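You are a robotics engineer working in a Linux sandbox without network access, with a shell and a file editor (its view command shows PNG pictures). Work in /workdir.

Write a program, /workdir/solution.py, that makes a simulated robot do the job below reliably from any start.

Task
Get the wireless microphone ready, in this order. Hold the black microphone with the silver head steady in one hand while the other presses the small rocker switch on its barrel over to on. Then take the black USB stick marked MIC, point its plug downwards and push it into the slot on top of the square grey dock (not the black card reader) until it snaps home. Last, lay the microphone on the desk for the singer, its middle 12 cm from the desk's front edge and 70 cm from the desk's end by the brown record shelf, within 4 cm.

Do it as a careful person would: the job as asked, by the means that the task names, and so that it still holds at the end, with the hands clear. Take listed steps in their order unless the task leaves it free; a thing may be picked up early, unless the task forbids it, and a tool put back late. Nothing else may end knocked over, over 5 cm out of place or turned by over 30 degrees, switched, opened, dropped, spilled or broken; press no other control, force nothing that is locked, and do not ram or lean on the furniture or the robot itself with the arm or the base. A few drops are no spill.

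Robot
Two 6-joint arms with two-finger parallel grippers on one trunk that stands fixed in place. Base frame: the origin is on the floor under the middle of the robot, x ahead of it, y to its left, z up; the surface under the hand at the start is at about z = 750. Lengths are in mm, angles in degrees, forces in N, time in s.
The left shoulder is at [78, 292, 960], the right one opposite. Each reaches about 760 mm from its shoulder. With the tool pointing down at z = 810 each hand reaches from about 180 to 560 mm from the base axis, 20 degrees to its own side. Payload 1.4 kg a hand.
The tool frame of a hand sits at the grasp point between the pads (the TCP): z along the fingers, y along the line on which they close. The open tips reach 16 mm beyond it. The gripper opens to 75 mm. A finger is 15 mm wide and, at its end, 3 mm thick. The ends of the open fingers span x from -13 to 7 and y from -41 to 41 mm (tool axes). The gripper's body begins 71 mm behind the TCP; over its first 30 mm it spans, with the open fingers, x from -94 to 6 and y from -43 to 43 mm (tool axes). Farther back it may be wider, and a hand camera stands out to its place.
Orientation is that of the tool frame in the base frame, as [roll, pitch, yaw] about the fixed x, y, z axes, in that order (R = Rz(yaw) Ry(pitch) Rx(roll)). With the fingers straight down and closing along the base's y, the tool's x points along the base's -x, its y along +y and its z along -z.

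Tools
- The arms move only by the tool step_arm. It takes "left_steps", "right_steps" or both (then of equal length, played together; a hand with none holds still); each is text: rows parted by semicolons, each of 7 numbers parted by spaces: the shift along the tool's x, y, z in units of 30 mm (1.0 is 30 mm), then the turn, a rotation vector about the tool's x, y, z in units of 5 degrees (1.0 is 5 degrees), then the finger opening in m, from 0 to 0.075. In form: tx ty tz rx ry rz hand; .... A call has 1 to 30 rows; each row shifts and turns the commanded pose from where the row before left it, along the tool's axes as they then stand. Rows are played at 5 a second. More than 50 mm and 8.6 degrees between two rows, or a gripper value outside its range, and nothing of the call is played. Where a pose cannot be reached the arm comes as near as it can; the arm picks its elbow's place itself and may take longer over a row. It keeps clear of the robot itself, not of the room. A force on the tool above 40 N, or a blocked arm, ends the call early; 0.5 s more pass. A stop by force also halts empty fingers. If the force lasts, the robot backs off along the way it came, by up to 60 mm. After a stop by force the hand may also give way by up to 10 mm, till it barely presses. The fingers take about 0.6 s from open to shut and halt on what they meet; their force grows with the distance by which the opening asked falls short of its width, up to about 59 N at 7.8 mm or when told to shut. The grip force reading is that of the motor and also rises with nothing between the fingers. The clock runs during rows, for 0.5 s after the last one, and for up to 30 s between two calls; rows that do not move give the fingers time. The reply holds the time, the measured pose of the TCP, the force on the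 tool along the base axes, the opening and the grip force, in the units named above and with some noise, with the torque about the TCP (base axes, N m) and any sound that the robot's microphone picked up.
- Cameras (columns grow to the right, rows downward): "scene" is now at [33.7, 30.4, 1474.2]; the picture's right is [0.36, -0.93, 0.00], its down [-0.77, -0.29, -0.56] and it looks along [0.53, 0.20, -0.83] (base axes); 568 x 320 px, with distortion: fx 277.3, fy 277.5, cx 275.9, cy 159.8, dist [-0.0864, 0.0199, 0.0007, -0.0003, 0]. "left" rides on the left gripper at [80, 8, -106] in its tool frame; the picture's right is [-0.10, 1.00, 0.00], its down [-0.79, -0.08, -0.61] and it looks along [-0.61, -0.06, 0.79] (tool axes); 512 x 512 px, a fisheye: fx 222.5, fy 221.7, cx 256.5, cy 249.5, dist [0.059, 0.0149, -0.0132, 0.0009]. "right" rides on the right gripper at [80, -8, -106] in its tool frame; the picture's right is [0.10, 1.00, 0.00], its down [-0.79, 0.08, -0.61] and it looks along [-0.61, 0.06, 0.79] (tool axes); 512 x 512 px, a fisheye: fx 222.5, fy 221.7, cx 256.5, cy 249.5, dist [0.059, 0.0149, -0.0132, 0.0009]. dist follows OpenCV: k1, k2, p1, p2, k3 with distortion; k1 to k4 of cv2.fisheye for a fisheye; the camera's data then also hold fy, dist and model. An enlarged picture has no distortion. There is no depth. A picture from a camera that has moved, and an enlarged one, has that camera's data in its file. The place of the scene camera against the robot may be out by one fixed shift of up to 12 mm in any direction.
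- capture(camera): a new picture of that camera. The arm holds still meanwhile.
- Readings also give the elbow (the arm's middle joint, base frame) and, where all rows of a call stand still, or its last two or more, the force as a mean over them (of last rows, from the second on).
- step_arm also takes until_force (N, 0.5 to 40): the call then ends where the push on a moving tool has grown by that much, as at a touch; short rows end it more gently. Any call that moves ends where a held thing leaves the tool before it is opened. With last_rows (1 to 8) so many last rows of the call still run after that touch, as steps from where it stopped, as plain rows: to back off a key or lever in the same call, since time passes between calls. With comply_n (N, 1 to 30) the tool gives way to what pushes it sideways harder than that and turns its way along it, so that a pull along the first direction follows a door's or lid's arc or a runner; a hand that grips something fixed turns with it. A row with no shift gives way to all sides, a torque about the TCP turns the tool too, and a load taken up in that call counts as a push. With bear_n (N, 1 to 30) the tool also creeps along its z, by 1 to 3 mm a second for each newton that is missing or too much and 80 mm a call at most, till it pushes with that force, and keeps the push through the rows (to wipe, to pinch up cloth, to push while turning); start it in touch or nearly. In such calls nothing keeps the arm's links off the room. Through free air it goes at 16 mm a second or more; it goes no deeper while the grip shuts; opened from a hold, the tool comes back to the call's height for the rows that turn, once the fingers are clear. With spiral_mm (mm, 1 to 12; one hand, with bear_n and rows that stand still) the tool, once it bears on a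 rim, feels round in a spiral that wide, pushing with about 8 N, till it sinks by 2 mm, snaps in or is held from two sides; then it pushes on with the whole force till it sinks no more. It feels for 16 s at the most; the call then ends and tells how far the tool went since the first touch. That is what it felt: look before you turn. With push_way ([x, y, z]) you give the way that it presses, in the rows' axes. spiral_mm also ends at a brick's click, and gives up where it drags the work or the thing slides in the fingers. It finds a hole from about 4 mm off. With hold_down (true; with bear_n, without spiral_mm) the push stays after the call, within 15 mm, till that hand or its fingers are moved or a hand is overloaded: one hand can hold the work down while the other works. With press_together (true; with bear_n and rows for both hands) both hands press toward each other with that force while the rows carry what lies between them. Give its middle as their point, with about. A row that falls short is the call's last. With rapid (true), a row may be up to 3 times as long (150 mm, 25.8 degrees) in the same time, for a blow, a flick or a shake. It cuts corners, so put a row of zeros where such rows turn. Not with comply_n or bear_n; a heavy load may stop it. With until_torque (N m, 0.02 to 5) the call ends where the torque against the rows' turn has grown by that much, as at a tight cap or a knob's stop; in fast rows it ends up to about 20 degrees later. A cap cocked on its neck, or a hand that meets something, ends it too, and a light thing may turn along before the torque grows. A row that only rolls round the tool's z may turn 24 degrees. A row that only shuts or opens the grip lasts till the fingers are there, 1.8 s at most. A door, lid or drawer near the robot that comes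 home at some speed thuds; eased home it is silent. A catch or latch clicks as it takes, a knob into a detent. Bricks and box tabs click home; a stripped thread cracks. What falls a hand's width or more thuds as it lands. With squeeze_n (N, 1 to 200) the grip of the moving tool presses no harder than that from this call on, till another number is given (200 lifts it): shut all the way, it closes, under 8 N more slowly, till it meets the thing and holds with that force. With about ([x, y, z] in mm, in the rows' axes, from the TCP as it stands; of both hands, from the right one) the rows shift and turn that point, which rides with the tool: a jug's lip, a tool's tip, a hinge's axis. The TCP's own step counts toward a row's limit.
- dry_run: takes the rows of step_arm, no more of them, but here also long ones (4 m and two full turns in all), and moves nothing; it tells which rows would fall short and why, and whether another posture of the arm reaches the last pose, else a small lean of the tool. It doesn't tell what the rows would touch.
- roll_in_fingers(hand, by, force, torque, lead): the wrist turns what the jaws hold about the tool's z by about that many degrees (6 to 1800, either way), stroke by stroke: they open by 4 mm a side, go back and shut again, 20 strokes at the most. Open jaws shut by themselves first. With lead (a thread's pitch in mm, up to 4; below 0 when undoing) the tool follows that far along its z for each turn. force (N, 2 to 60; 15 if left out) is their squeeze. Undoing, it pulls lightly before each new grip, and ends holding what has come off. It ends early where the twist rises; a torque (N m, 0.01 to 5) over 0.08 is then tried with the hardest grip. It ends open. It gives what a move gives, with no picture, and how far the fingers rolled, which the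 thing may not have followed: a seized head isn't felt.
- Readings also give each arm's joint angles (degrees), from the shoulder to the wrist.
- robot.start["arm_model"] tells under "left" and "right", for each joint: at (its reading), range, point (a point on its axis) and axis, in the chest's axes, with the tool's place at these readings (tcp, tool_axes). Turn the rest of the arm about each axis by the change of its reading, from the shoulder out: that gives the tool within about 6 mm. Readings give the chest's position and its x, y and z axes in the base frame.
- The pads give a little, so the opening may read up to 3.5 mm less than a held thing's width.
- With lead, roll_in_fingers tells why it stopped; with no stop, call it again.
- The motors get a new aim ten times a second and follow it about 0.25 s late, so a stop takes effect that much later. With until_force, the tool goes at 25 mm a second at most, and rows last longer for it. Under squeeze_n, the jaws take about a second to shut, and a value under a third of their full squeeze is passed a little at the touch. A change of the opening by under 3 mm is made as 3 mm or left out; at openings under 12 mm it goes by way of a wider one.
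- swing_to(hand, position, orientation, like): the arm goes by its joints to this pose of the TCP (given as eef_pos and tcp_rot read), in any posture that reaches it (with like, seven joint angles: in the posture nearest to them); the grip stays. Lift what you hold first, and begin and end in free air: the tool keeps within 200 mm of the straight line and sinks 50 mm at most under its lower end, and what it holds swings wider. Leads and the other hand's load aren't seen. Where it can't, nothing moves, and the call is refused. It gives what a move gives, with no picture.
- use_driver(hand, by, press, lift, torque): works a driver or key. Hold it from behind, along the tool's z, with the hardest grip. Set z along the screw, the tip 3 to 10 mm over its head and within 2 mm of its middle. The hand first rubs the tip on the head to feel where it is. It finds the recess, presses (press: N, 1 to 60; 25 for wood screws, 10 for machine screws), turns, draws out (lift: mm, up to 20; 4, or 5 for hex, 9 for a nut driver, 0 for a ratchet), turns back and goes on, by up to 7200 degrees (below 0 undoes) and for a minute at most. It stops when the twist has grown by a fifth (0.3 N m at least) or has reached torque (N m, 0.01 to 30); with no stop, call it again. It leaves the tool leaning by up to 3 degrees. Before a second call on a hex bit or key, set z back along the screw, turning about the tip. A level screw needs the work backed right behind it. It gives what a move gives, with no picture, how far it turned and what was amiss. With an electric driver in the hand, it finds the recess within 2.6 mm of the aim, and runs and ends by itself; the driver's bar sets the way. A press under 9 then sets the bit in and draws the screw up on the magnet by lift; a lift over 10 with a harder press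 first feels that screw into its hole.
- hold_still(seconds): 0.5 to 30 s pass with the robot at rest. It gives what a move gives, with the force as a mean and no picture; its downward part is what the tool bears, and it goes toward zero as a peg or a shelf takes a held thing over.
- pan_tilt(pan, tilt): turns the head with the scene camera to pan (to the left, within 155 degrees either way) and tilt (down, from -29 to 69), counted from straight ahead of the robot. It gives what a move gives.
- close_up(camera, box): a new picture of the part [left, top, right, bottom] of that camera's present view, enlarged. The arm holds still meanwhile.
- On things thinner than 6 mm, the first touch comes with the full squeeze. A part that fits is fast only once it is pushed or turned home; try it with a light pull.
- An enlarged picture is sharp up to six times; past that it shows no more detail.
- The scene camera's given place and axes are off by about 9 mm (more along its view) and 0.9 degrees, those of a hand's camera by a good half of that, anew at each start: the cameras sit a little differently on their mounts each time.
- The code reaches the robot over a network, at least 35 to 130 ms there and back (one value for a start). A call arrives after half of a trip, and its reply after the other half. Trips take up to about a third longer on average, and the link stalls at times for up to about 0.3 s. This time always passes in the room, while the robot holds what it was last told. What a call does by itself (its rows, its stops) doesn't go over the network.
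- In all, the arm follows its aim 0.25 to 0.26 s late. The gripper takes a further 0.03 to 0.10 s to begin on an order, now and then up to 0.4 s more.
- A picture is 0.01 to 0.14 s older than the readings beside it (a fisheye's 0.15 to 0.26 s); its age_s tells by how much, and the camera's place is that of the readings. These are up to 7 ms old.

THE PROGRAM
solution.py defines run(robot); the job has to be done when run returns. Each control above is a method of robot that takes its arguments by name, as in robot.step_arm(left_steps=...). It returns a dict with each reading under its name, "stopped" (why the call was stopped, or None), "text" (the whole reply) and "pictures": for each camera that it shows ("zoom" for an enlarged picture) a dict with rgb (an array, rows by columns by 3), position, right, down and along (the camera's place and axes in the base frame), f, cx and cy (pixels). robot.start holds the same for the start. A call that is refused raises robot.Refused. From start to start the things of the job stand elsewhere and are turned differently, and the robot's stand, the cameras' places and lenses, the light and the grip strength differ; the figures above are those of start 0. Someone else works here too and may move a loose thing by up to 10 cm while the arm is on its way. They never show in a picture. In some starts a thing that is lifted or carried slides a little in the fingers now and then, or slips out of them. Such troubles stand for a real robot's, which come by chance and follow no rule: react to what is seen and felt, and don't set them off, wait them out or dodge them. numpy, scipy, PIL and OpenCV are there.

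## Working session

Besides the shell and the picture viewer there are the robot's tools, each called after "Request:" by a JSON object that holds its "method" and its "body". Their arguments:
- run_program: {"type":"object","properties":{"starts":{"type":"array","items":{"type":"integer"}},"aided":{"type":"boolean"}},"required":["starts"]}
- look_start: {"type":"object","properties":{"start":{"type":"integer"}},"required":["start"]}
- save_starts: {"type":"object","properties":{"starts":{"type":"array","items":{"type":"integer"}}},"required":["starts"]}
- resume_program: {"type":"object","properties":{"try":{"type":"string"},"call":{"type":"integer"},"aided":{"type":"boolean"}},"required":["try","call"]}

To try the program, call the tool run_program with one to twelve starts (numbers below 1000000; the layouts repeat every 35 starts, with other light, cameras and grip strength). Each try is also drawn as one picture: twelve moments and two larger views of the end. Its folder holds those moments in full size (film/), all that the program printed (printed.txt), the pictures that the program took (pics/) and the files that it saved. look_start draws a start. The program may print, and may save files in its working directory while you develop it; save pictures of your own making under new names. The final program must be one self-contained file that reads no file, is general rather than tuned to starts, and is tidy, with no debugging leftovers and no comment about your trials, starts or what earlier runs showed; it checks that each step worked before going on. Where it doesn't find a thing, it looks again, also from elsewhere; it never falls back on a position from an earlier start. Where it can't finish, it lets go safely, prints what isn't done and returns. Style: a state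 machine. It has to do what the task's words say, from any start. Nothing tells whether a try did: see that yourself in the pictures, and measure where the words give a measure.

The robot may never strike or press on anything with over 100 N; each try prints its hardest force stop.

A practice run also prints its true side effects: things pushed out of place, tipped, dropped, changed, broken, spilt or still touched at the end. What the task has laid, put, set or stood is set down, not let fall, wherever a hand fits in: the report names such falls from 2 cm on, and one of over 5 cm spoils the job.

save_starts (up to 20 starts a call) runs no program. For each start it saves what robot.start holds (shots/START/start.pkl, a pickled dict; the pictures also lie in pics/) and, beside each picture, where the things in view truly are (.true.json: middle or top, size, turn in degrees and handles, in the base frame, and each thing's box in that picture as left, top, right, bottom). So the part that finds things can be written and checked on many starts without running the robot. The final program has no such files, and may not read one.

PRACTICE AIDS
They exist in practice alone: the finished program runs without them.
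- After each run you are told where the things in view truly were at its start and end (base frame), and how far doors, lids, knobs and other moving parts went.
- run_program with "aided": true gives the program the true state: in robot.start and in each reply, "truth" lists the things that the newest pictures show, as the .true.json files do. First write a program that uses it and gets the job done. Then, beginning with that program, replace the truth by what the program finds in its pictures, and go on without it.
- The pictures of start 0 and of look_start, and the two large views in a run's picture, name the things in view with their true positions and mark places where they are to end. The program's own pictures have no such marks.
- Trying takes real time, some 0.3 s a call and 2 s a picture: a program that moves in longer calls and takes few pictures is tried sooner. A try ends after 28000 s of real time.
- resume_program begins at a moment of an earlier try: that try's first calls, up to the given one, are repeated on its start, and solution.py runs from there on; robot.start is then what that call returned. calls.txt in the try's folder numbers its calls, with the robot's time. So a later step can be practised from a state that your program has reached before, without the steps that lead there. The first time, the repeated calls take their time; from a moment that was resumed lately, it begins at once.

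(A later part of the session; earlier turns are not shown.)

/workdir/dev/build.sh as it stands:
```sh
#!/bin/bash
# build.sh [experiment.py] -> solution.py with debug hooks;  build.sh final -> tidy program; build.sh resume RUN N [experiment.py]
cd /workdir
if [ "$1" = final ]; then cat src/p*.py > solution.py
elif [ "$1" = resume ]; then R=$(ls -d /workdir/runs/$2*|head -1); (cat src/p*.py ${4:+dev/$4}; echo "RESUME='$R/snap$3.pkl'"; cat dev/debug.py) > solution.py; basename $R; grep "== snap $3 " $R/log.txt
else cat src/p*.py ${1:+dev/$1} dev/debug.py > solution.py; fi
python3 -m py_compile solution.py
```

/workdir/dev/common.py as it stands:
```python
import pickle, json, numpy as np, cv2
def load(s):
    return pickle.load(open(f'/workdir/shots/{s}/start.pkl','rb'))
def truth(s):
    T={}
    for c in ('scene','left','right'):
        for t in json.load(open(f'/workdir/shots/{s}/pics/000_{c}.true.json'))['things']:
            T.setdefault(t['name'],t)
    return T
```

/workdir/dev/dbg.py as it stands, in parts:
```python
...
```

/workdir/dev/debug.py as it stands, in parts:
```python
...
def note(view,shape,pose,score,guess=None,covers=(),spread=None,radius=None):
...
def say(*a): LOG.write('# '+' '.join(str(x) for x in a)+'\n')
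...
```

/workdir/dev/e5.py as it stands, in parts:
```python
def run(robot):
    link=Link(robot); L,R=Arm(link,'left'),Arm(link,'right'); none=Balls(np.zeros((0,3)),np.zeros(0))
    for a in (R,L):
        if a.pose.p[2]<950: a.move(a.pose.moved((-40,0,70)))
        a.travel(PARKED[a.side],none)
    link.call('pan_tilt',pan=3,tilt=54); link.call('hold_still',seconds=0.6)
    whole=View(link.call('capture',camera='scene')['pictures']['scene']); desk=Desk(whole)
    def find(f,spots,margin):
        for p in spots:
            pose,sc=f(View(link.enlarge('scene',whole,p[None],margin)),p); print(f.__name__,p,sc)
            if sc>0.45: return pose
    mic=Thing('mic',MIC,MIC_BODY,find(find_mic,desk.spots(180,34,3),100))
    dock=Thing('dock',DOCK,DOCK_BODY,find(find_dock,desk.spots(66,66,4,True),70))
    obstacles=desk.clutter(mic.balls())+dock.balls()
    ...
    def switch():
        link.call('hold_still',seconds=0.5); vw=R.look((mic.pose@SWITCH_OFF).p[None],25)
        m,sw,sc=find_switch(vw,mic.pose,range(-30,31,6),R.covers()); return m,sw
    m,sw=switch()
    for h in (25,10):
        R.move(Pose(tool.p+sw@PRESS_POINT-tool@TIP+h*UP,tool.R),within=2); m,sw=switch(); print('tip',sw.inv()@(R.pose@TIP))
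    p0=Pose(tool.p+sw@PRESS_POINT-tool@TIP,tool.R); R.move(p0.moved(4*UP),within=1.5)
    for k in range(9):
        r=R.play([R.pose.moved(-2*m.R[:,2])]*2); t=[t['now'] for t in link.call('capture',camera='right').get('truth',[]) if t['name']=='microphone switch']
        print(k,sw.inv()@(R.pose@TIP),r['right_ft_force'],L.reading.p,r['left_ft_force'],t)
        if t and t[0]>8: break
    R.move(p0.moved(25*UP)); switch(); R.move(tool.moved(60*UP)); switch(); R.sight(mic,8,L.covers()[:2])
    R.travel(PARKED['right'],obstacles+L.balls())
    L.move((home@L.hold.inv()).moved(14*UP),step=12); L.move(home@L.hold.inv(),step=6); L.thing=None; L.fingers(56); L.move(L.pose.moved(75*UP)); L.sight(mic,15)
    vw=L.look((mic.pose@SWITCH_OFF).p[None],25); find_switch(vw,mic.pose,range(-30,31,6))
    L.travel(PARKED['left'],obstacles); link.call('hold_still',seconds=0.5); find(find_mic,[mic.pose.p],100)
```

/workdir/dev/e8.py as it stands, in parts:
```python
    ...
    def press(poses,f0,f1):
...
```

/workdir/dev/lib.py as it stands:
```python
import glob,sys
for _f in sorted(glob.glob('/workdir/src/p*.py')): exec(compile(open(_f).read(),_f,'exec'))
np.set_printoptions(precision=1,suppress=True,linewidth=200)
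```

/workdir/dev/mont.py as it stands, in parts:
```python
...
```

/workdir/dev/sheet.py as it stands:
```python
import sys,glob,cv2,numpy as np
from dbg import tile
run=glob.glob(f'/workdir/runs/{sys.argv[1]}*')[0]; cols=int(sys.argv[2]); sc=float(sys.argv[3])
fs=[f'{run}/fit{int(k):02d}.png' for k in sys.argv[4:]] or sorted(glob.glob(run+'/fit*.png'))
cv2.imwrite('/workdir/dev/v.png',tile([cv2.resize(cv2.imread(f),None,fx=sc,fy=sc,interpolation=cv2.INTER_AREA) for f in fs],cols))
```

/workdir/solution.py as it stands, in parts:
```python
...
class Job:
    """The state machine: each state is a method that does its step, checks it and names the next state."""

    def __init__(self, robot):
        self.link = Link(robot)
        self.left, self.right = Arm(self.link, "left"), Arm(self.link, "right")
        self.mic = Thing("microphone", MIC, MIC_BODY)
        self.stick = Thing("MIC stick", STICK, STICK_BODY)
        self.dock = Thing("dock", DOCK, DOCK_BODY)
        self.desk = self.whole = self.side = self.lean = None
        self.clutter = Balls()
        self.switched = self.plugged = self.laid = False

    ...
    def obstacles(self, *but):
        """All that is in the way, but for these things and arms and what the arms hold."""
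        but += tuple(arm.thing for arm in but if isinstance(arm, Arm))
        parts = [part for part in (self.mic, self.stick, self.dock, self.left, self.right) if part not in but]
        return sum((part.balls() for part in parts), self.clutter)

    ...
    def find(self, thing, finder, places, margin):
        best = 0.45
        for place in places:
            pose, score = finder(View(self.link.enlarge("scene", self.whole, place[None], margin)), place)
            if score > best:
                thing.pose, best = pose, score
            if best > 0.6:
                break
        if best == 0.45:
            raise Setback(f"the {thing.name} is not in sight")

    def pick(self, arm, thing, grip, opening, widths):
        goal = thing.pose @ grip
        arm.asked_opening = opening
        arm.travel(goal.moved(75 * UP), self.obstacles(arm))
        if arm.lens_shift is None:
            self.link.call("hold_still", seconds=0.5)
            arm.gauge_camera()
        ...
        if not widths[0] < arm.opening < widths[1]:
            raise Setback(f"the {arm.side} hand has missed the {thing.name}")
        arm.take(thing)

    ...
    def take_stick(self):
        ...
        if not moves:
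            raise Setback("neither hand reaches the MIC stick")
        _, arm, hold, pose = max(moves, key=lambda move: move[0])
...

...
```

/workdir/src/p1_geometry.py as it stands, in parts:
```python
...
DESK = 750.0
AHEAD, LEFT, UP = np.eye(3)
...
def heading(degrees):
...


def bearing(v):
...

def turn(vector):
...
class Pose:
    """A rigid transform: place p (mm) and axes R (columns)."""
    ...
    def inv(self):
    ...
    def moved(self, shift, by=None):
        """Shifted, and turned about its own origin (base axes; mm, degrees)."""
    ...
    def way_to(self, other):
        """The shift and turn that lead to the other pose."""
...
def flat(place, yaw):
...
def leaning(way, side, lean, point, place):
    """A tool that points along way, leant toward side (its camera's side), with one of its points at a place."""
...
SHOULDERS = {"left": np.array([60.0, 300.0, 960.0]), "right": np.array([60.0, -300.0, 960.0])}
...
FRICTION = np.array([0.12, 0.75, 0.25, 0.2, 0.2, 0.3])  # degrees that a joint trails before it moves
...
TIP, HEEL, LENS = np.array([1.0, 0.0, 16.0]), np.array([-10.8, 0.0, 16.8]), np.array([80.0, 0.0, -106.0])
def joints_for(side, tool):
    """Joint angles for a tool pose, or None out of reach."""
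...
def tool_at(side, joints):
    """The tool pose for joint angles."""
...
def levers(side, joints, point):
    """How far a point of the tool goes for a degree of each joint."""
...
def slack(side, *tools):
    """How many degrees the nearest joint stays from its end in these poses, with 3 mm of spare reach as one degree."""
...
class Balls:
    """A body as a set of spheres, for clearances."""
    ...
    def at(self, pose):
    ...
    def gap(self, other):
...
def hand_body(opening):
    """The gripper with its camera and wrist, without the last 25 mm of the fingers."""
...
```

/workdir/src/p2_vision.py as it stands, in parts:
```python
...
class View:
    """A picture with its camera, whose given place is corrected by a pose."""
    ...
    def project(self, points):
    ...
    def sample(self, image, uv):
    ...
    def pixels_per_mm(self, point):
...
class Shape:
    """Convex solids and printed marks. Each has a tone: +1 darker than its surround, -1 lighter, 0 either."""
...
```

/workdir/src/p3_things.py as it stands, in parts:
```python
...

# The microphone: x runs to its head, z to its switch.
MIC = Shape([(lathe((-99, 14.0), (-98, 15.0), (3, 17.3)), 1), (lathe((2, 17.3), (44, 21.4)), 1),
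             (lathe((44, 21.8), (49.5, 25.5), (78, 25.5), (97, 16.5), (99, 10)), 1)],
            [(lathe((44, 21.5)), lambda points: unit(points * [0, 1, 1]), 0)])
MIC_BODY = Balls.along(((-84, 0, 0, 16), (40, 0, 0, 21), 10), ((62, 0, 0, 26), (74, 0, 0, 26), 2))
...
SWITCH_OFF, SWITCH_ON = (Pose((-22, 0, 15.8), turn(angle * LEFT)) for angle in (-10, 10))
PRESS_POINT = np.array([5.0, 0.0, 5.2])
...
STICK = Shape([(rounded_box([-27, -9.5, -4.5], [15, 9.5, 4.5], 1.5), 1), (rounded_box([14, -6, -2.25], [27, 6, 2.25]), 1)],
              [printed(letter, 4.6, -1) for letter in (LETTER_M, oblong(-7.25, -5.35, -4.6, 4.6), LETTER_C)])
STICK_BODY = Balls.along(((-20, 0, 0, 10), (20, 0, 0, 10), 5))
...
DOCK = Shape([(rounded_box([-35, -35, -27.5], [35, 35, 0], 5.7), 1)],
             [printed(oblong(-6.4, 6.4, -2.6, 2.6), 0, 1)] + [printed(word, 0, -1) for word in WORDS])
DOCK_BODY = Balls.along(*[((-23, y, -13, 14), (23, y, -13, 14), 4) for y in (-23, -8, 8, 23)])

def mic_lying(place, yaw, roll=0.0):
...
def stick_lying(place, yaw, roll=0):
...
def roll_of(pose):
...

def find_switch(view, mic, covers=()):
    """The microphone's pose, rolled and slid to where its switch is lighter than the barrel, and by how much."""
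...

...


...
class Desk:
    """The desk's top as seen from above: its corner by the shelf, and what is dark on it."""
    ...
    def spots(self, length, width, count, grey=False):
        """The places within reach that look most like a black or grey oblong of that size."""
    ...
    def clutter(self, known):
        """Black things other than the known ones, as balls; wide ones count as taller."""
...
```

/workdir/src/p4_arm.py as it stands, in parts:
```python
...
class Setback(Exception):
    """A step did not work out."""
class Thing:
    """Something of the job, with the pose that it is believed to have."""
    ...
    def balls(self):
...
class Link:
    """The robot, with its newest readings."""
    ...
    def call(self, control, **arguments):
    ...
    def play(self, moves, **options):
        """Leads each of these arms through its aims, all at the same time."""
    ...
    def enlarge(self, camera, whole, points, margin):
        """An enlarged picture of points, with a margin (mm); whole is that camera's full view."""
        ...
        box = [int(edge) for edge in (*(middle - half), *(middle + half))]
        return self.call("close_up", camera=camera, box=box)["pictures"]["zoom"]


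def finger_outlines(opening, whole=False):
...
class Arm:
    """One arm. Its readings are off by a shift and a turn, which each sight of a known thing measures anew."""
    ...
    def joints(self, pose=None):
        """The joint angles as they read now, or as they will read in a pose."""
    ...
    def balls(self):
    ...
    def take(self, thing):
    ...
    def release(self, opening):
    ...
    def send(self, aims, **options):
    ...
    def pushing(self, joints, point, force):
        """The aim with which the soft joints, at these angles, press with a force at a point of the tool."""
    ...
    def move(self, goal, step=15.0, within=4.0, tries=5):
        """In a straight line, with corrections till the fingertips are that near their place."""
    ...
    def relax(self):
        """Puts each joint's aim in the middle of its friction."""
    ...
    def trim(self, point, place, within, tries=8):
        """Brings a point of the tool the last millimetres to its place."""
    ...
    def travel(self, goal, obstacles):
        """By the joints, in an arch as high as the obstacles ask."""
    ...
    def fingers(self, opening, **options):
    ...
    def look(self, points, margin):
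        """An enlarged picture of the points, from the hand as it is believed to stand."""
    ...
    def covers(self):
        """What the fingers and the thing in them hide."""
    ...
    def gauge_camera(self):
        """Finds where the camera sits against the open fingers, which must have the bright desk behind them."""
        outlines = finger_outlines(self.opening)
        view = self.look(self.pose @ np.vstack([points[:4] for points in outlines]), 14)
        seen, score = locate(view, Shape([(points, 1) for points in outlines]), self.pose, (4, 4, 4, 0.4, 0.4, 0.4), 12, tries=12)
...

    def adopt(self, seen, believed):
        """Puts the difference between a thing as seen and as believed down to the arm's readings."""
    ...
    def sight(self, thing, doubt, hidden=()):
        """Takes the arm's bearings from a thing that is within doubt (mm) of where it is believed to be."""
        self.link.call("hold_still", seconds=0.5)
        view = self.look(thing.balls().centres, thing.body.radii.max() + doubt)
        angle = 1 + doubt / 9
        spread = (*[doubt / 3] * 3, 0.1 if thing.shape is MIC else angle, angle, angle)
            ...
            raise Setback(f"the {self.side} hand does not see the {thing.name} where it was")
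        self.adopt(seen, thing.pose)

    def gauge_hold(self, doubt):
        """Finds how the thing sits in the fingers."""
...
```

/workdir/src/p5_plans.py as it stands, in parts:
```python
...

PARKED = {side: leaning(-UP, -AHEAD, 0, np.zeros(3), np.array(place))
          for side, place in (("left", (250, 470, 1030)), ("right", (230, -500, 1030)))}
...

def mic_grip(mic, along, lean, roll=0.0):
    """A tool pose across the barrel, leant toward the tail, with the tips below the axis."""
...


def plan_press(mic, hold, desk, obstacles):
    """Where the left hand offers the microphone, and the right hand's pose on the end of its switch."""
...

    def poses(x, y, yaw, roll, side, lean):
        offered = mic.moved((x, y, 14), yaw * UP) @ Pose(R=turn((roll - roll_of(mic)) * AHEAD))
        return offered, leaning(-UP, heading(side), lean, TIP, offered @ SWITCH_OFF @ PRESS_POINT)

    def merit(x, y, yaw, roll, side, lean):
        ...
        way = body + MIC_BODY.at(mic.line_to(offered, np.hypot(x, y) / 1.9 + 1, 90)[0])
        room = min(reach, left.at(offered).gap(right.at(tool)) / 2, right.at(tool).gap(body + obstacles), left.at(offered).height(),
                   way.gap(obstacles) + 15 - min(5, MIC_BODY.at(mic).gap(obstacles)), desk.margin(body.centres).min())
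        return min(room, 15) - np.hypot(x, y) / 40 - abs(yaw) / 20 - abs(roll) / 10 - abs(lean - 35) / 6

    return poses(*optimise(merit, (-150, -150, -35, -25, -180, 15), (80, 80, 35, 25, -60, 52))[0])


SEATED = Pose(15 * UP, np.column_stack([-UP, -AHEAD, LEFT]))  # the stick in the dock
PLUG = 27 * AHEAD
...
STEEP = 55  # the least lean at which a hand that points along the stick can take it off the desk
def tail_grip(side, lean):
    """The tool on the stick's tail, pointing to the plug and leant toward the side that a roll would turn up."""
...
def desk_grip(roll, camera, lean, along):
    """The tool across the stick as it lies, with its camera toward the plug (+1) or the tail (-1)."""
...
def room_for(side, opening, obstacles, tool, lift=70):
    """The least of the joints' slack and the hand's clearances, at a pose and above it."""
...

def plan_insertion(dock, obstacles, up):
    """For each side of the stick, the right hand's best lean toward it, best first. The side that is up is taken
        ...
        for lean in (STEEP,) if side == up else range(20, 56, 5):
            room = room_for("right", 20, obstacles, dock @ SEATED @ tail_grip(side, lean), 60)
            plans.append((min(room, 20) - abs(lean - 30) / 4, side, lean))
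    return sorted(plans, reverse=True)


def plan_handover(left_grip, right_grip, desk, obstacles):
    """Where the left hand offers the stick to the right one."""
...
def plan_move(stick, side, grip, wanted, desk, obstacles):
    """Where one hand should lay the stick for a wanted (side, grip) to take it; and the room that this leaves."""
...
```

```bash
cd /workdir && python3 - <<'E'
s=open('src/p3_things.py').read()
s=s.replace('''DOCK_BODY = ''','''DOCK_LAMP = np.array([20.2, 17.5, 0.0])
DOCK_BODY = ''')
s=s.replace('''def find_switch(''','''def is_lit(view, lamp):
    """Whether there is a spot within a few millimetres of this place that outshines its surround."""
    size = view.pixels_per_mm(lamp)
    u, v = np.meshgrid(*[np.linspace(-9, 9, 37)] * 2)
    glow = view.sample(cv2.GaussianBlur(view.grey, (0, 0), 0.3 * size), view.project(lamp) + size * np.stack([u, v], axis=-1))
    return glow[np.hypot(u, v) < 5].max() > max(170, 1.7 * np.median(glow))


def find_switch(''')
open('src/p3_things.py','w').write(s)

s=open('src/p5_plans.py').read()
s=s.replace('''def plan_insertion(dock''','''CORNERS = [np.array([x, y, 0.0]) for x in (-1, 1) for y in (-1, 1)]


def entering(corner, share, advance, height):
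    """The stick over the slot, tipped by a share of the tilt that makes a corner of its plug lead, and shifted that way."""
    R = turn(np.cross(UP, corner) * 14 * share) @ SEATED.R
    return Pose(advance * corner + height * UP - R @ PLUG, R)


def plan_insertion(dock''')
old=s[s.index('''            room = room_for("right", 20, obstacles, dock @ SEATED'''):s.index('''            plans.append((min(room, 20)''')]
s=s.replace(old,'''            grip = tail_grip(side, lean)
            tipped = max(room_for("right", 20, obstacles, dock @ entering(corner, 1, 0, 0) @ grip, 15) for corner in CORNERS)
            room = min(room_for("right", 20, obstacles, dock @ SEATED @ grip, 60), tipped + 2)
''')
open('src/p5_plans.py','w').write(s)
E
cat > src/p6_job.py <<'E'


# ---------------------------------------------------------------- the job

class Job:
    """The state machine: each state is a method that does its step, checks it and names the next state."""

    def __init__(self, robot):
        self.link = Link(robot)
        self.left, self.right = Arm(self.link, "left"), Arm(self.link, "right")
        self.mic = Thing("microphone", MIC, MIC_BODY)
        self.stick = Thing("MIC stick", STICK, STICK_BODY)
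        self.dock = Thing("dock", DOCK, DOCK_BODY)
        self.desk = self.whole = self.clutter = self.taken_from = self.right_grip = self.press = self.corner = None
        self.switched = self.plugged = self.laid = False
        self.presses = self.entries = 0

    # ---- helpers

    def obstacles(self, *but):
        """All that is in the way, but for these things and arms and what the arms hold."""
        but += tuple(arm.thing for arm in but if isinstance(arm, Arm))
        parts = [part for part in (self.mic, self.stick, self.dock, self.left, self.right) if part not in but]
        return sum((part.balls() for part in parts), self.clutter or Balls())

    def park(self, arm):
        arm.travel(PARKED[arm.side].moved(arm.shift, arm.turn), self.obstacles(arm))

    def find(self, thing, finder, places, margin):
        best = 0.45
        for place in places:
            pose, score = finder(View(self.link.enlarge("scene", self.whole, place[None], margin)), place)
            if score > best:
                thing.place, best = pose, score
            if best > 0.6:
                break
        if best == 0.45:
            raise Setback(f"the {thing.name} is not in sight")

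    def pick(self, arm, thing, grip, opening, widths):
        goal = thing.pose @ grip
        arm.asked_opening = opening
        arm.travel(goal.moved(75 * UP), self.obstacles(arm))
        arm.sight(thing, 35)
        arm.move(goal.moved(30 * UP))
        arm.sight(thing, 8)
        arm.move(goal.moved(8 * UP), step=10)
        arm.relax()
        arm.trim(TIP, goal @ TIP + 7 * UP, 1.5)
        arm.move(goal.moved(-UP), step=4, within=2.5, tries=2)
        arm.fingers(0)
        if not widths[0] < arm.opening < widths[1]:
            raise Setback(f"the {arm.side} hand has missed the {thing.name}")
        self.taken_from = thing.pose
        arm.take(thing)

    def set_down(self, arm, pose, opening):
        goal = pose @ arm.hold.inv()
        arm.move(goal.moved(12 * UP), step=12)
        arm.move(goal.moved(-4 * UP), step=4, within=6, tries=2)
        thing = arm.thing
        arm.release(opening)
        thing.place = pose
        arm.move(arm.pose.moved(70 * UP), within=15)

    def sight_switch(self, doubt):
        """The right hand takes its bearings from the held microphone; gives the picture and the switch's pose."""
        view = self.right.sight(self.mic, doubt, self.left.covers())
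        seen, contrast = find_switch(view, self.mic.pose)
        if contrast < 0.3:
            raise Setback("the microphone's switch is not in sight")
        return view, seen @ SWITCH_OFF

    def plug_in_dock(self):
        return self.dock.pose.inv() @ (self.stick.pose @ PLUG)

    def bear_down(self, steps):
        """Leads the stick through poses on the dock, each with a push into it."""
        right, plug, inward = self.right, self.right.hold @ PLUG, -self.dock.pose.R[:, 2]
        give = FRICTION * (0, 1, 0.5, 0.5, 0, 0) * np.sign(levers("right", right.joints(), plug) @ inward)
        aims = [right.pushing(right.joints(self.dock.pose @ stick @ right.hold.inv()) + give, plug, force * inward)
                for stick, force in steps]
        right.send(aims + aims[-1:])

    # ---- states

    def clear_hands(self):
        for arm in (self.right, self.left):
            if arm.pose.p[2] < DESK + 200:
                arm.move(arm.pose.moved((-30, 0, 70)), within=20)
            self.park(arm)
        return self.survey

    def survey(self):
        self.link.call("pan_tilt", pan=3, tilt=54)
        self.link.call("hold_still", seconds=0.6)
        self.whole = View(self.link.call("capture", camera="scene")["pictures"]["scene"])
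        self.desk = Desk(self.whole)
        self.find(self.mic, find_mic, self.desk.spots(180, 34, 3), 100)
        if not self.plugged:
            self.find(self.dock, find_dock, self.desk.spots(66, 66, 5, grey=True), 70)
            if not self.stick.holder:
                self.find(self.stick, find_stick, self.desk.spots(50, 18, 8), 40)
        self.clutter = self.desk.clutter(self.mic.balls() + self.dock.balls() + self.stick.balls())
        return self.gauge_cameras

    def gauge_cameras(self):
        for arm in (self.right, self.left):
            if arm.lens_shift is None:
                spot = self.desk.corner @ SINGERS_PLACE
                side = heading(bearing(SHOULDERS[arm.side] - spot))
                arm.asked_opening = 50
                arm.travel(leaning(-UP, side, 10, TIP, spot + 80 * side + 80 * UP), self.obstacles(arm))
                arm.gauge_camera()
                self.park(arm)
        if self.switched and not self.plugged:
            return self.aim_stick if self.right.thing else self.take_stick
        return self.take_mic

    def take_mic(self):
        left, mic, obstacles = self.left, self.mic, self.obstacles(self.mic, self.left)
        grips = [(room_for("left", 60, obstacles, mic.pose @ grip), lean, grip) for lean in (45, 30, 15, 0) for grip in [mic_grip(mic.pose, lean)]]
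        room, _, grip = max(grips, key=lambda item: min(item[0], 10) + item[1] / 30)
        if room < 0:
            raise Setback("the left hand does not reach the microphone")
        self.pick(left, mic, grip, 60, (27, 37))
        left.move(left.pose.moved(MIC_LIFT * UP), step=6)
        return self.lay_mic if self.switched else self.offer_mic

    def offer_mic(self):
        left, right = self.left, self.right
        offered, self.press = plan_press(self.taken_from, left.hold, self.desk, self.obstacles(left, right))
        left.move(offered @ left.hold.inv(), step=12)
        left.relax()
        right.asked_opening = 0
        right.travel(self.press.moved(60 * UP), self.obstacles(right))
        self.sight_switch(35)
        return self.press_switch

    def press_switch(self):
        left, right = self.left, self.right
        spot = self.mic.pose @ SWITCH_OFF @ PRESS_POINT

        def over(height):
            return self.press.moved(spot + height * UP - self.press @ TIP)

        for doubt, height in ((8, 25), (4, 10)):
            right.move(over(height), step=8, within=2.5)
            spot = self.sight_switch(doubt)[1] @ PRESS_POINT
        right.move(over(5), step=4, within=2, tries=3)
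        right.relax()
        right.trim(TIP, spot + 3 * UP, 1.0)
        say('tip', self.sight_switch(3)[1].inv() @ (right.pose @ TIP))
        ramp = (3 + self.presses) * np.sin(np.linspace(0, np.pi, 12)[1:])
        self.presses += 1
        holding, touching = joints_for("left", left.aim), joints_for("right", right.aim.moved(-4 * UP))
        for f in np.arange(0.5, 5, 0.5):
            self.link.play({right: [right.pushing(touching, TIP, -f * UP)] * 2, left: [left.pushing(holding, left.pose.inv() @ spot, f * UP)] * 2})
            t = self.link.call('capture', camera='right'); say(f, right.pose @ TIP - spot, self.mic.pose @ SWITCH_OFF @ PRESS_POINT - spot, self.link.truth['microphone switch']['now'], self.link.truth['microphone switch']['centre'], self.link.sounds)
            if self.link.truth['microphone switch']['now'] > 8: break
        self.link.play({right: [tool_at("right", touching)] * 2, left: [tool_at("left", holding)] * 2})
        right.move(over(25), step=8)
        self.sight_switch(8)
        self.switched = True
        return self.return_mic

    def return_mic(self):
        self.right.move(self.press.moved(70 * UP), within=15)
        self.sight_switch(8)
        self.park(self.right)
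        self.set_down(self.left, self.taken_from, 60)
        find_switch(self.left.sight(self.mic, 20), self.mic.pose)
        self.park(self.left)
        self.find(self.mic, find_mic, [self.mic.pose.p], 100)
        return None
        return self.take_stick

    def take_stick(self):
        stick, obstacles = self.stick, self.obstacles(self.stick, self.left, self.right)
        up = round(roll_of(stick.pose) / 90) * 90
        up = 180 if up == -180 else up
        widths = (4, 12) if up % 180 else (14, 22)
        _, side, lean = plan_insertion(self.dock.pose, obstacles, up)[0]
        self.right_grip = tail_grip(side, lean)
        taker, grip = (self.right, desk_grip(up, 1, STEEP - 90, -5)) if side == up else (self.left, desk_grip(up, -1, 5, 4))
        if room_for(taker.side, 40, obstacles, stick.pose @ grip) > 8:
            self.pick(taker, stick, grip, 40, widths)
            taker.move(taker.pose.moved(30 * UP), step=10, within=8)
            return self.aim_stick if taker is self.right else self.hand_over
        moves = []
        for arm in (self.left, self.right):
            for camera in (-1, 1):
                room, hold = max(((room_for(arm.side, 40, obstacles, stick.pose @ hold) - lean / 9, hold) for lean in (0, 15, 30)
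                                  for hold in [desk_grip(up, camera, lean, -6)]), key=lambda item: item[0])
                if room > 0:
                    merit, pose = plan_move(stick.pose, arm.side, hold, (taker.side, grip), self.desk, obstacles)
                    moves.append((min(room, merit), arm, hold, pose))
        if not moves:
            raise Setback("neither hand reaches the MIC stick")
        _, arm, hold, pose = max(moves, key=lambda move: move[0])
        self.pick(arm, stick, hold, 40, widths)
        arm.move(arm.pose.moved(15 * UP), step=8, within=6)
        self.set_down(arm, pose, 40)
        self.park(arm)
        return self.take_stick

    def hand_over(self):
        left, right, stick = self.left, self.right, self.stick
        left.gauge_hold(5)
        offered = plan_handover(left.hold.inv(), self.right_grip, self.desk, self.obstacles(left, right))
        left.travel(offered @ left.hold.inv(), self.obstacles(left))
        right.asked_opening = 36
        goal = stick.pose @ self.right_grip
        right.travel(goal.moved(-60 * goal.R[:, 2]), self.obstacles(right))
        for doubt, back in ((35, 30), (8, 0)):
            self.link.call("hold_still", seconds=0.5)
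            note(left.look(np.array([stick.pose.p, right.pose @ TIP]), 35), Shape([(p, 1) for p in finger_outlines(right.opening)]), right.pose, 0)
            right.sight(stick, doubt, left.covers()[:2])
            right.move(goal.moved(-back * goal.R[:, 2]), step=8, within=2.5)
        note(left.look(np.array([stick.pose.p, right.pose @ TIP]), 35), Shape([(p, 1) for p in finger_outlines(right.opening)]), right.pose, 0)
        right.fingers(0)
        right.take(stick)
        left.release(40)
        left.move(left.pose.moved(-60 * left.pose.R[:, 2]), within=15)
        self.park(left)
        return self.aim_stick

    def aim_stick(self):
        right, dock = self.right, self.dock
        right.gauge_hold(6)
        right.travel(dock.pose @ entering(CORNERS[0], 0, 0, 60) @ right.hold.inv(), self.obstacles(right))
        right.sight(dock, 35)
        right.move(dock.pose @ entering(CORNERS[0], 0, 0, 25) @ right.hold.inv(), step=8)
        right.sight(dock, 8)
        return self.enter_slot

    def enter_slot(self):
        return None

    def lay_mic(self):
        return None


def run(robot):
    job = Job(robot)
    state = job.clear_hands
    while state:
        state = state()
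E
python3 - <<'E'
def sub(path,old,new):
    s=open(path).read(); assert s.count(old)==1,(path,old,s.count(old)); open(path,'w').write(s.replace(old,new))
p='/workdir/src/p5_plans.py'
s=open(p).read(); a=s.index('def mic_grip'); b=s.index('def plan_press')
open(p,'w').write(s[:a]+'''def mic_grip(mic, lean):
    """The tool across the barrel's tail and leant toward it, with the tips below the axis."""
    return Pose(R=turn(-roll_of(mic) * AHEAD)) @ leaning(-UP, -AHEAD, lean, TIP, np.array([-70.0, 0, -10]))


'''+s[b:])
sub(p,'''PARKED = {''','''SINGERS_PLACE = np.array([700.0, 120.0, 0.0])  # from the desk's corner by the shelf
MIC_LIFT = 18
PARKED = {''')
sub(p,'(x, y, 14), yaw','(x, y, MIC_LIFT), yaw')
sub(p,'abs(lean - 35) / 6','abs(lean - 28) / 6 - abs(side - yaw - bearing(mic.R[:, 0]) + 85) / 8')
sub(p,'(-150, -150, -35, -25, -180, 15), (80, 80, 35, 25, -60, 52)','(-150, -150, -35, -25, -200, 15), (80, 80, 35, 25, -60, 52)')
p='/workdir/src/p4_arm.py'
sub(p,'''        self.adopt(seen, thing.pose)
''','''        change = thing.pose @ seen.inv()
        self.adopt(seen, thing.pose)
        view.eye, view.axes = change @ view.eye, view.axes @ change.R.T
        return view
''')
sub(p,'''        outlines = finger_outlines(self.opening)
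        view =''','''        self.link.call("hold_still", seconds=0.5)
        outlines = finger_outlines(self.opening)
        view =''')
E
dev/build.sh; cd dev; python3 - <<'E'
from lib import *
from common import *
import time
for s in (0,3,5,13,20):
    T=truth(s); m=mic_lying(T['wireless microphone']['centre'],-69,0); 
    class D:
        corner=flat(np.array(T['wireless microphone']['centre'])*[1,1,0]+[-157,-183,750],-135)@Pose(-SINGERS_PLACE); margin=Desk.margin
    dock=DOCK_BODY.at(flat(np.array(T['usb dock']['centre'])+14*UP,T['usb dock']['yaw']))
    hold=mic_grip(m,45).inv(); t=time.time()
    o,tool=plan_press(m,hold,D(),dock); print(s,m.way_to(o),'lean',np.degrees(np.arccos(-tool.R[2,2])),'side',bearing(-tool.R[:,2]),'gap',hand_body(32).at(o@hold.inv()).gap(hand_body(0).at(tool)),slack('right',tool),slack('left',o@hold.inv()),slack('left',m@hold.inv()),time.time()-t)
E
```

```text
0 (array([-15.2, -23. ,  18. ]), array([-0.9,  2.5, -2.5])) lean 50.05794017061976 side -132.55010078236546 gap 29.841811952392952 18.98579494765706 42.18489097306174 43.082875286094456 0.2605011463165283
3 (array([-3.3, -3.1, 18. ]), array([-1.8,  4.7, -1. ])) lean 51.29190830948997 side -132.91604992362576 gap 30.603145247100898 29.714401962589964 42.663871687357 45.204283515844246 0.264174222946167
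5 (array([-3.3, -3.1, 18. ]), array([-1.8,  4.7, -1. ])) lean 51.29190830948997 side -132.91604992362576 gap 30.603145247100898 29.714401962589964 42.663871687357 45.204283515844246 0.2877838611602783
13 (array([18.8, 23.3, 18. ]), array([-0.9,  2.4, -0.1])) lean 50.07515946221095 side -130.5799162732055 gap 29.553245965969694 31.399128048553106 46.7074904466382 50.12888292190438 0.25451087951660156
20 (array([18.8, 23.3, 18. ]), array([-0.9,  2.4, -0.1])) lean 50.07515946221095 side -130.5799162732055 gap 29.553245965969694 31.58820648227346 46.771585596603266 50.2038221531306 0.2561006546020508
```

```bash
cd /workdir/dev; python3 - <<'E'
from lib import *
m=mic_lying((557,137),-69,0).moved(18*UP)
for ll,along,roll in ((45,-70,0),(55,-70,0),(45,-78,0),(55,-78,0),(45,-75,-25),(35,-75,-25)):
    g=m@Pose(R=turn(roll*AHEAD))@leaning(-UP,-AHEAD,ll,TIP,np.array([along,0,-10.])); L=hand_body(32).at(g)
    print('left',ll,along,roll,'height',round(L.height()-18),'slack',round(slack('left',g)))
    for lean in (10,20,30,40):
        print('   ',lean,[ (round(L.gap(hand_body(0).at(t))),round(slack('right',t,t.moved(60*UP)))) for side in (-170,-155,-140,-125,-110) for t in [leaning(-UP,heading(side),lean,TIP,m@SWITCH_OFF@PRESS_POINT)]])
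E
```

```text
left 45 -70 0 height 10 slack 43
    10 [(10, -90), (6, -90), (0, -90), (-8, -90), (-15, -90)]
    20 [(0, -90), (4, -90), (9, -90), (6, -90), (2, -90)]
    30 [(-5, -90), (5, -90), (12, -90), (17, -90), (20, -90)]
    40 [(-5, -90), (7, -90), (17, -90), (24, -90), (30, -90)]
left 55 -70 0 height -18 slack 33
    10 [(29, -90), (25, -90), (17, -90), (7, -90), (1, -90)]
    20 [(20, -90), (25, -90), (25, -90), (21, -90), (18, -90)]
    30 [(15, -90), (26, -90), (33, -90), (36, -90), (37, -90)]
    40 [(15, -90), (27, -90), (36, -90), (43, -90), (48, -90)]
left 45 -78 0 height 9 slack 43
    10 [(17, -90), (13, -90), (5, -90), (-4, -90), (-9, -90)]
    20 [(8, -90), (12, -90), (15, -90), (12, -90), (7, -90)]
    30 [(3, -90), (13, -90), (20, -90), (24, -90), (26, -90)]
    40 [(3, -90), (15, -90), (24, -90), (31, -90), (36, -90)]
left 55 -78 0 height -19 slack 33
    10 [(36, -90), (32, -90), (23, -90), (12, -90), (8, -90)]
    20 [(28, -90), (33, -90), (31, -90), (27, -90), (25, -90)]
    30 [(23, -90), (34, -90), (40, -90), (43, -90), (43, -90)]
    40 [(23, -90), (35, -90), (44, -90), (50, -90), (54, -90)]
left 45 -75 -25 height 4 slack 12
    10 [(11, -90), (9, -90), (3, -90), (-4, -90), (-11, -90)]
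    20 [(13, -90), (13, -90), (10, -90), (6, -90), (3, -90)]
    30 [(17, -90), (20, -90), (21, -90), (21, -90), (20, -90)]
    40 [(24, -90), (29, -90), (33, -90), (35, -90), (37, -90)]
left 35 -75 -25 height 15 slack 5
    10 [(-7, -90), (-8, -90), (-13, -90), (-14, -90), (-23, -90)]
    20 [(-3, -90), (-3, -90), (-5, -90), (-9, -90), (-13, -90)]
    30 [(3, -90), (5, -90), (3, -90), (2, -90), (3, -90)]
    40 [(11, -90), (13, -90), (15, -90), (17, -90), (20, -90)]
```

```bash
cd /workdir && python3 - <<'E'
def sub(path,old,new):
    s=open(path).read(); assert s.count(old)==1,(path,old,s.count(old)); open(path,'w').write(s.replace(old,new))
p='/workdir/src/p5_plans.py'
sub(p,'np.array([-70.0, 0, -10])','np.array([-76.0, 0, -10])')
sub(p,'''left.at(offered).gap(right.at(tool)) / 2, right.at(tool).gap(body + obstacles), left.at(offered).height(),''','''left.at(offered).gap(right.at(tool)) / 1.5, right.at(tool).gap(obstacles), left.at(offered).height(),''')
sub(p,'''return min(room, 15) - np.hypot(x, y) / 40 - abs(yaw) / 20 - abs(roll) / 10 - abs(lean - 28) / 6 - abs(side - yaw - bearing(mic.R[:, 0]) + 85) / 8''',
'''across = abs(tool.R[:, 1] @ offered.R[:, 0])
        return min(room, 14) + 10 * across - np.hypot(x, y) / 60 - abs(yaw) / 20 - abs(roll) / 10 - abs(lean - 30) / 3''')
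sub(p,'(-150, -150, -35, -25, -200, 15), (80, 80, 35, 25, -60, 52))[0])','(-200, -200, -35, -25, -200, 15), (80, 80, 35, 25, -60, 52), 600)[0])')
E
dev/build.sh; cd dev; cat > t8.py <<'E'
from lib import *
from common import *
import time
for s in range(0,35,3):
    T=truth(s); c=np.array(T['wireless microphone']['centre']); m=mic_lying(c,-69,0); 
    class D:
        corner=flat(c*[1,1,0]+[-157,-183,750],-135)@Pose(-SINGERS_PLACE); margin=Desk.margin
    dock=DOCK_BODY.at(flat(np.array(T['usb dock']['centre'])+14*UP,T['usb dock']['yaw']))+STICK_BODY.at(stick_lying(c+[-112,-116,0],-45))
    hold=mic_grip(m,45).inv(); t=time.time()
    o,tool=plan_press(m,hold,D(),dock); print(s,c,*m.way_to(o),'lean,side,gap,slackR,slackL',np.array([np.degrees(np.arccos(-tool.R[2,2])),bearing(-tool.R[:,2]),hand_body(32).at(o@hold.inv()).gap(hand_body(0).at(tool)),slack('right',tool),slack('left',o@hold.inv())]))
E
python3 t8.py
```

```text
0 [557. 137. 772.] [-68.2 -99.8  18. ] [ 1.8 -4.4  3.1] lean,side,gap,slackR,slackL [  29.9 -134.1   21.1   21.9   50.2]
3 [522. 101. 772.] [ -0.1 -41.1  18. ] [ 0.4 -1.   2. ] lean,side,gap,slackR,slackL [  37.9 -138.8   21.    20.3   49.6]
6 [487. 137. 772.] [-24.2 -48.4  18. ] [-0.1  0.2  5.1] lean,side,gap,slackR,slackL [  32.2 -129.2   21.2   19.7   43.6]
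9 [487.  66. 772.] [  1.2 -32.3  18. ] [ 0.8 -2.3 -2.5] lean,side,gap,slackR,slackL [  30.7 -137.    21.2   23.2   49.8]
12 [487. 137. 772.] [ -8.6 -41.6  18. ] [-0.2  0.3 15.7] lean,side,gap,slackR,slackL [  35.  -120.6   21.5   18.8   38.7]
15 [522. 101. 772.] [-15.2 -23.9  18. ] [-0.3  0.5 19.6] lean,side,gap,slackR,slackL [  37.2 -120.4   20.9   19.1   44. ]
18 [557. 137. 772.] [ -54.2 -120.5   18. ] [ 0.4 -0.8  8.7] lean,side,gap,slackR,slackL [  29.9 -124.8   20.7   21.4   53.3]
21 [487. 137. 772.] [-24.2 -48.4  18. ] [-0.1  0.2  5.1] lean,side,gap,slackR,slackL [  32.2 -129.2   21.2   19.7   43.6]
24 [522. 101. 772.] [-27.5 -51.2  18. ] [ 0.6 -1.5 -1.6] lean,side,gap,slackR,slackL [  32.2 -137.    21.2   20.5   48.7]
27 [487. 137. 772.] [-24.2 -48.4  18. ] [-0.1  0.2  5.1] lean,side,gap,slackR,slackL [  32.2 -129.2   21.2   19.7   43.6]
30 [557.  66. 772.] [-54.7 -45.7  18. ] [ 0.3 -0.9 -0.8] lean,side,gap,slackR,slackL [  30.8 -133.2   21.7   22.2   51. ]
33 [522. 101. 772.] [-35.4 -56.4  18. ] [-0.2  0.5  1.9] lean,side,gap,slackR,slackL [  30.2 -129.6   21.    20.3   50.4]
```

Request:
{"method": "run_program", "body": {"starts": [0], "aided": true}}

```text
start 0: the program crashed; ended at 77 s after 39 calls; force stops 0; side effects: microphone is still touched; picture: runs/028_start0/film.png
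truly, at the start (base frame, mm): wireless microphone middle [557.0, 137.0, 772.0], turned -135.0 degrees; microphone switch middle [552.0, 159.0, 787.0], turned to -10.0 degrees (shut -10.0, open 10.0); usb dock middle [638.0, -63.0, 766.0], turned 92.0 degrees; desk front top [173.0, -315.0, 750.0], turned -135.0 degrees; pitch wheel middle [417.0, -368.0, 790.0], turned to -0.0 degrees (shut -40.0, open 40.0); modulation wheel middle [396.0, -389.0, 790.0], turned to -0.0 degrees (shut 0.0, open 80.0); volume slider middle [374.0, -412.0, 813.0], slid to 22.0 (shut 0.0, open 44.0); octave down button middle [461.0, -409.0, 807.0], slid to -0.0 (shut 0.0, open 2.0); octave up button middle [440.0, -431.0, 807.0], slid to -0.0 (shut 0.0, open 2.0); first octave c key middle [358.0, -442.0, 799.0], turned to -0.0 degrees (shut 0.0, open 3.0); midi keyboard power switch middle [418.0, -454.0, 808.0], turned to 10.0 degrees (shut -10.0, open 10.0); first octave d key middle [341.0, -462.0, 799.0], turned to -0.0 degrees (shut 0.0, open 3.0); first octave c sharp key middle [373.0, -473.0, 804.0], turned to -0.0 degrees (shut 0.0, open 3.0); first octave e key middle [322.0, -480.0, 799.0], turned to -0.0 degrees (shut 0.0, open 3.0); first octave d sharp key middle [353.0, -494.0, 804.0], turned to -0.0 degrees (shut 0.0, open 3.0); first octave f key middle [307.0, -493.0, 799.0], turned to -0.0 degrees (shut 0.0, open 3.0)
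truly, at the end (base frame, mm): wireless microphone middle [521.0, 95.0, 781.0], turned -161.0 degrees; microphone switch middle [516.0, 117.0, 798.0], turned to -10.0 degrees (shut -10.0, open 10.0); usb dock middle [638.0, -63.0, 766.0], turned 92.0 degrees; desk front top [173.0, -315.0, 750.0], turned -135.0 degrees; microphone receiver middle [445.0, 21.0, 754.0], turned -135.0 degrees; card reader middle [658.0, 50.0, 763.0], turned -136.0 degrees; reader cord middle [622.0, -37.0, 755.0]; usb stick middle [580.0, -204.0, 754.0], turned -65.0 degrees; memory card middle [811.0, 25.0, 751.0], turned -125.0 degrees; usb stick middle [620.0, -224.0, 754.0], turned -57.0 degrees; memory card middle [852.0, 51.0, 751.0], turned -150.0 degrees; usb stick middle [617.0, -270.0, 754.0], turned -35.0 degrees; top drawer unit drawer middle [787.0, 104.0, 503.0], slid to 0.0 (shut 0.0, open 455.0); usb stick middle [597.0, -316.0, 754.0], turned -73.0 degrees
truly, parts that move: microphone switch turns from -10 (shut) to 10 (open) degrees: -10 at the start, -10 to -10 on the way, -10 at the end; pitch wheel turns from -40 (shut) to 40 (open) degrees: -0 at the start, -0 to -0 on the way, -0 at the end; modulation wheel turns from 0 (shut) to 80 (open) degrees: -0 at the start, -0 to -0 on the way, -0 at the end; volume slider slides from 0 (shut) to 44 (open) mm: 22 at the start, 22 to 22 on the way, 22 at the end; octave down button slides from 0 (shut) to 2 (open) mm: -0 at the start, -0 to -0 on the way, -0 at the end; octave up button slides from 0 (shut) to 2 (open) mm: -0 at the start, -0 to -0 on the way, -0 at the end; first octave c key turns from 0 (shut) to 3 (open) degrees: -0 at the start, -0 to -0 on the way, -0 at the end; midi keyboard power switch turns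 from -10 (shut) to 10 (open) degrees: 10 at the start, 10 to 10 on the way, 10 at the end
Traceback (most recent call last):
  File "solution.py", line 1264, in run
    try: _run(robot)
         ~~~~^^^^^^^
  File "solution.py", line 1196, in run
    state = state()
  File "solution.py", line 1249, in g
    try: return f(self)
                ~^^^^^^
  File "solution.py", line 1085, in offer_mic
    self.sight_switch(35)
    ~~~~~~~~~~~~~~~~~^^^^
  File "solution.py", line 1019, in sight_switch
    raise Setback("the microphone's switch is not in sight")
<run_path>.Setback: the microphone's switch is not in sight
```

```bash
cd /workdir && R=$(ls -d runs/*|tail -1); echo $R; tail -5 $R/printed.txt; grep -v '^[0-9]' $R/log.txt | cut -c1-220; python3 dev/sheet.py $(basename $R) 5 0.55
```

```text
runs/028_start0
    self.sight_switch(35)
    ~~~~~~~~~~~~~~~~~^^^^
  File "solution.py", line 1019, in sight_switch
    raise Setback("the microphone's switch is not in sight")
<run_path>.Setback: the microphone's switch is not in sight
== snap 0 clear_hands call 0 t 0.0
== snap 1 survey call 3 t 9.2
== snap 2 gauge_cameras call 9 t 11.6
   fit 0 other 0.58 [-5.9  1.6  3.5] [-0.  -0.   0.1]
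   fit 1 other 0.58 [2.7 0.7 2.3] [ 0.1 -0.1  0. ]
== snap 3 take_mic call 17 t 40.6
   fit 2 mic 0.51 [ 5.9 15.1 -3.9] [-1.5 -0.6 -1.1]
   fit 3 mic 0.46 [-4.3 -1.  -1.4] [3.4 1.3 0.7]
== snap 4 offer_mic call 34 t 65.9
   fit 4 mic 0.40 [2.4 5.1 4.7] [ 0.2  0.1 -0.2]
   fit 5 rocker 0.13 [ 8.1 -3.4 -1. ] [-8.3 22.5 -1.1]
!! offer_mic: the microphone's switch is not in sight
```

View /workdir/dev/v.png

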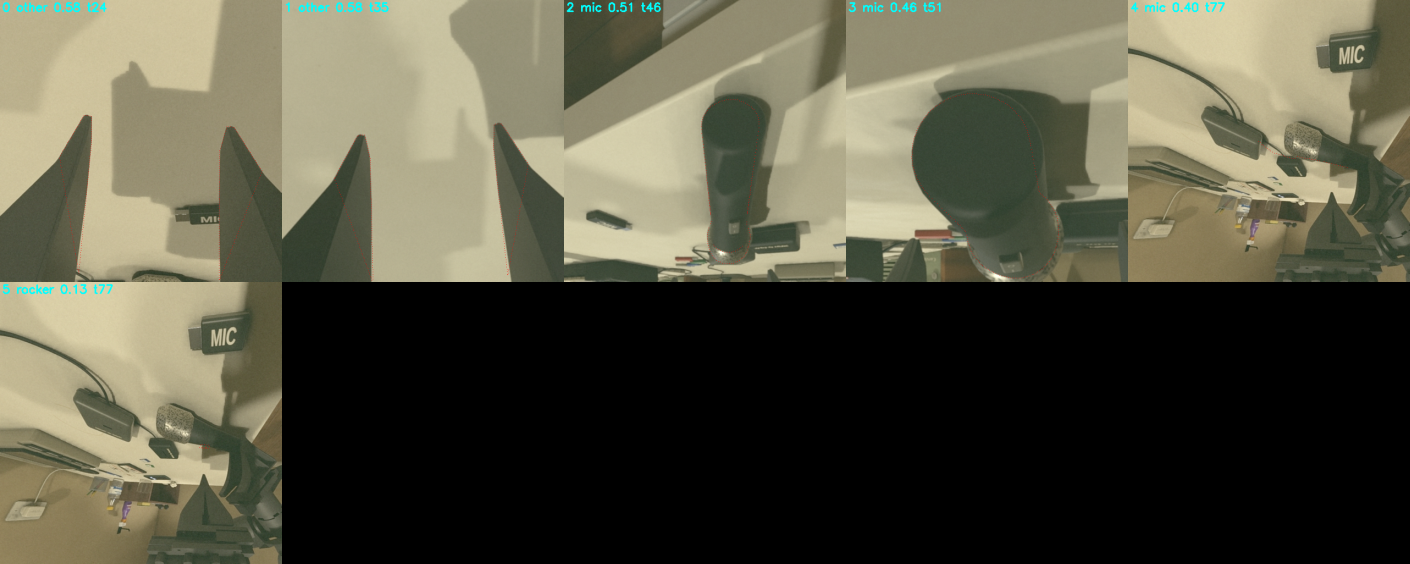

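```bash
cd /workdir && R=runs/028_start0; sed -n '/take_mic/,$p' $R/log.txt | cut -c1-160; python3 dev/mont.py dev/v.png 2 1.5 $R/fit04.png $R/fit03.png; ls $R/film
```

```text
== snap 3 take_mic call 17 t 40.6
18 45.3 l n20  [534.8, 182.4, 842.3] [-179.8, 49.3, 110.9] F[-1.1, 1.0, 1.3] o60.1/0.1 
   fit 2 mic 0.51 [ 5.9 15.1 -3.9] [-1.5 -0.6 -1.1]
21 49.0 l n6  [537.4, 198.8, 788.0] [-179.5, 50.5, 109.8] F[-3.5, -0.8, 0.2] o60.1/0.0 
22 50.1 l n3  [543.4, 198.7, 792.3] [178.9, 50.9, 108.3] F[-4.2, -0.9, 2.1] o60.1/0.1 
   fit 3 mic 0.46 [-4.3 -1.  -1.4] [3.4 1.3 0.7]
25 53.6 l n5  [536.6, 196.5, 773.2] [179.9, 47.7, 109.9] F[0.4, 0.9, 3.0] o60.1/0.0 
26 54.8 l n3  [539.6, 197.3, 775.7] [179.1, 48.1, 109.4] F[0.6, 0.5, 0.2] o60.1/0.0 
27 55.8 l n2  [537.8, 196.8, 773.3] [179.3, 48.0, 109.5] F[2.9, 0.7, 0.1] o60.1/0.1 
28 56.7 l n2  [535.7, 196.1, 771.8] [179.8, 48.0, 110.0] F[3.2, 1.3, -0.2] o60.1/0.0 
29 58.1 l n4  [537.8, 196.2, 767.1] [179.4, 47.8, 109.4] F[-4.4, 1.0, 3.4] o59.9/0.1 
30 59.3 l n3  [537.9, 195.9, 767.2] [179.9, 47.9, 110.2] F[-1.4, 2.0, 3.9] o59.9/0.1 
31 61.2 l n5  [537.5, 195.7, 766.8] [179.7, 47.5, 110.1] F[-1.8, 0.6, 3.3] o31.3/59.1 
32 63.0 l n6  [532.9, 198.8, 773.3] [-178.7, 46.0, 111.6] F[1.1, 1.1, -3.8] o31.2/59.1 
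33 64.6 l n5  [535.5, 199.3, 778.8] [-179.5, 46.0, 111.2] F[1.2, -0.2, -4.0] o31.1/58.4 
34 65.9 l n4  [536.5, 198.5, 783.9] [179.5, 46.4, 110.6] F[3.2, 2.0, -2.9] o31.1/58.9 
== snap 4 offer_mic call 34 t 65.9
35 68.7 l n7  [500.5, 151.7, 784.9] [178.2, 46.5, 108.6] F[4.1, -0.7, -4.2] o31.1/58.6 
36 69.9 l n3  [499.5, 153.7, 783.3] [178.5, 45.8, 109.1] F[2.5, 0.0, -3.4] o31.1/59.3 
37 75.9 r n27  [510.1, 66.5, 880.8] [180.0, 36.2, -141.7] F[-5.5, -4.0, -0.2] o0.0/43.3 
   fit 4 mic 0.40 [2.4 5.1 4.7] [ 0.2  0.1 -0.2]
   fit 5 rocker 0.13 [ 8.1 -3.4 -1. ] [-8.3 22.5 -1.1]
!! offer_mic: the microphone's switch is not in sight
00_0s.png
01_6s.png
02_12s.png
03_17s.png
04_23s.png
05_34s.png
06_41s.png
07_54s.png
08_59s.png
09_65s.png
10_76s.png
11_77s.png
```

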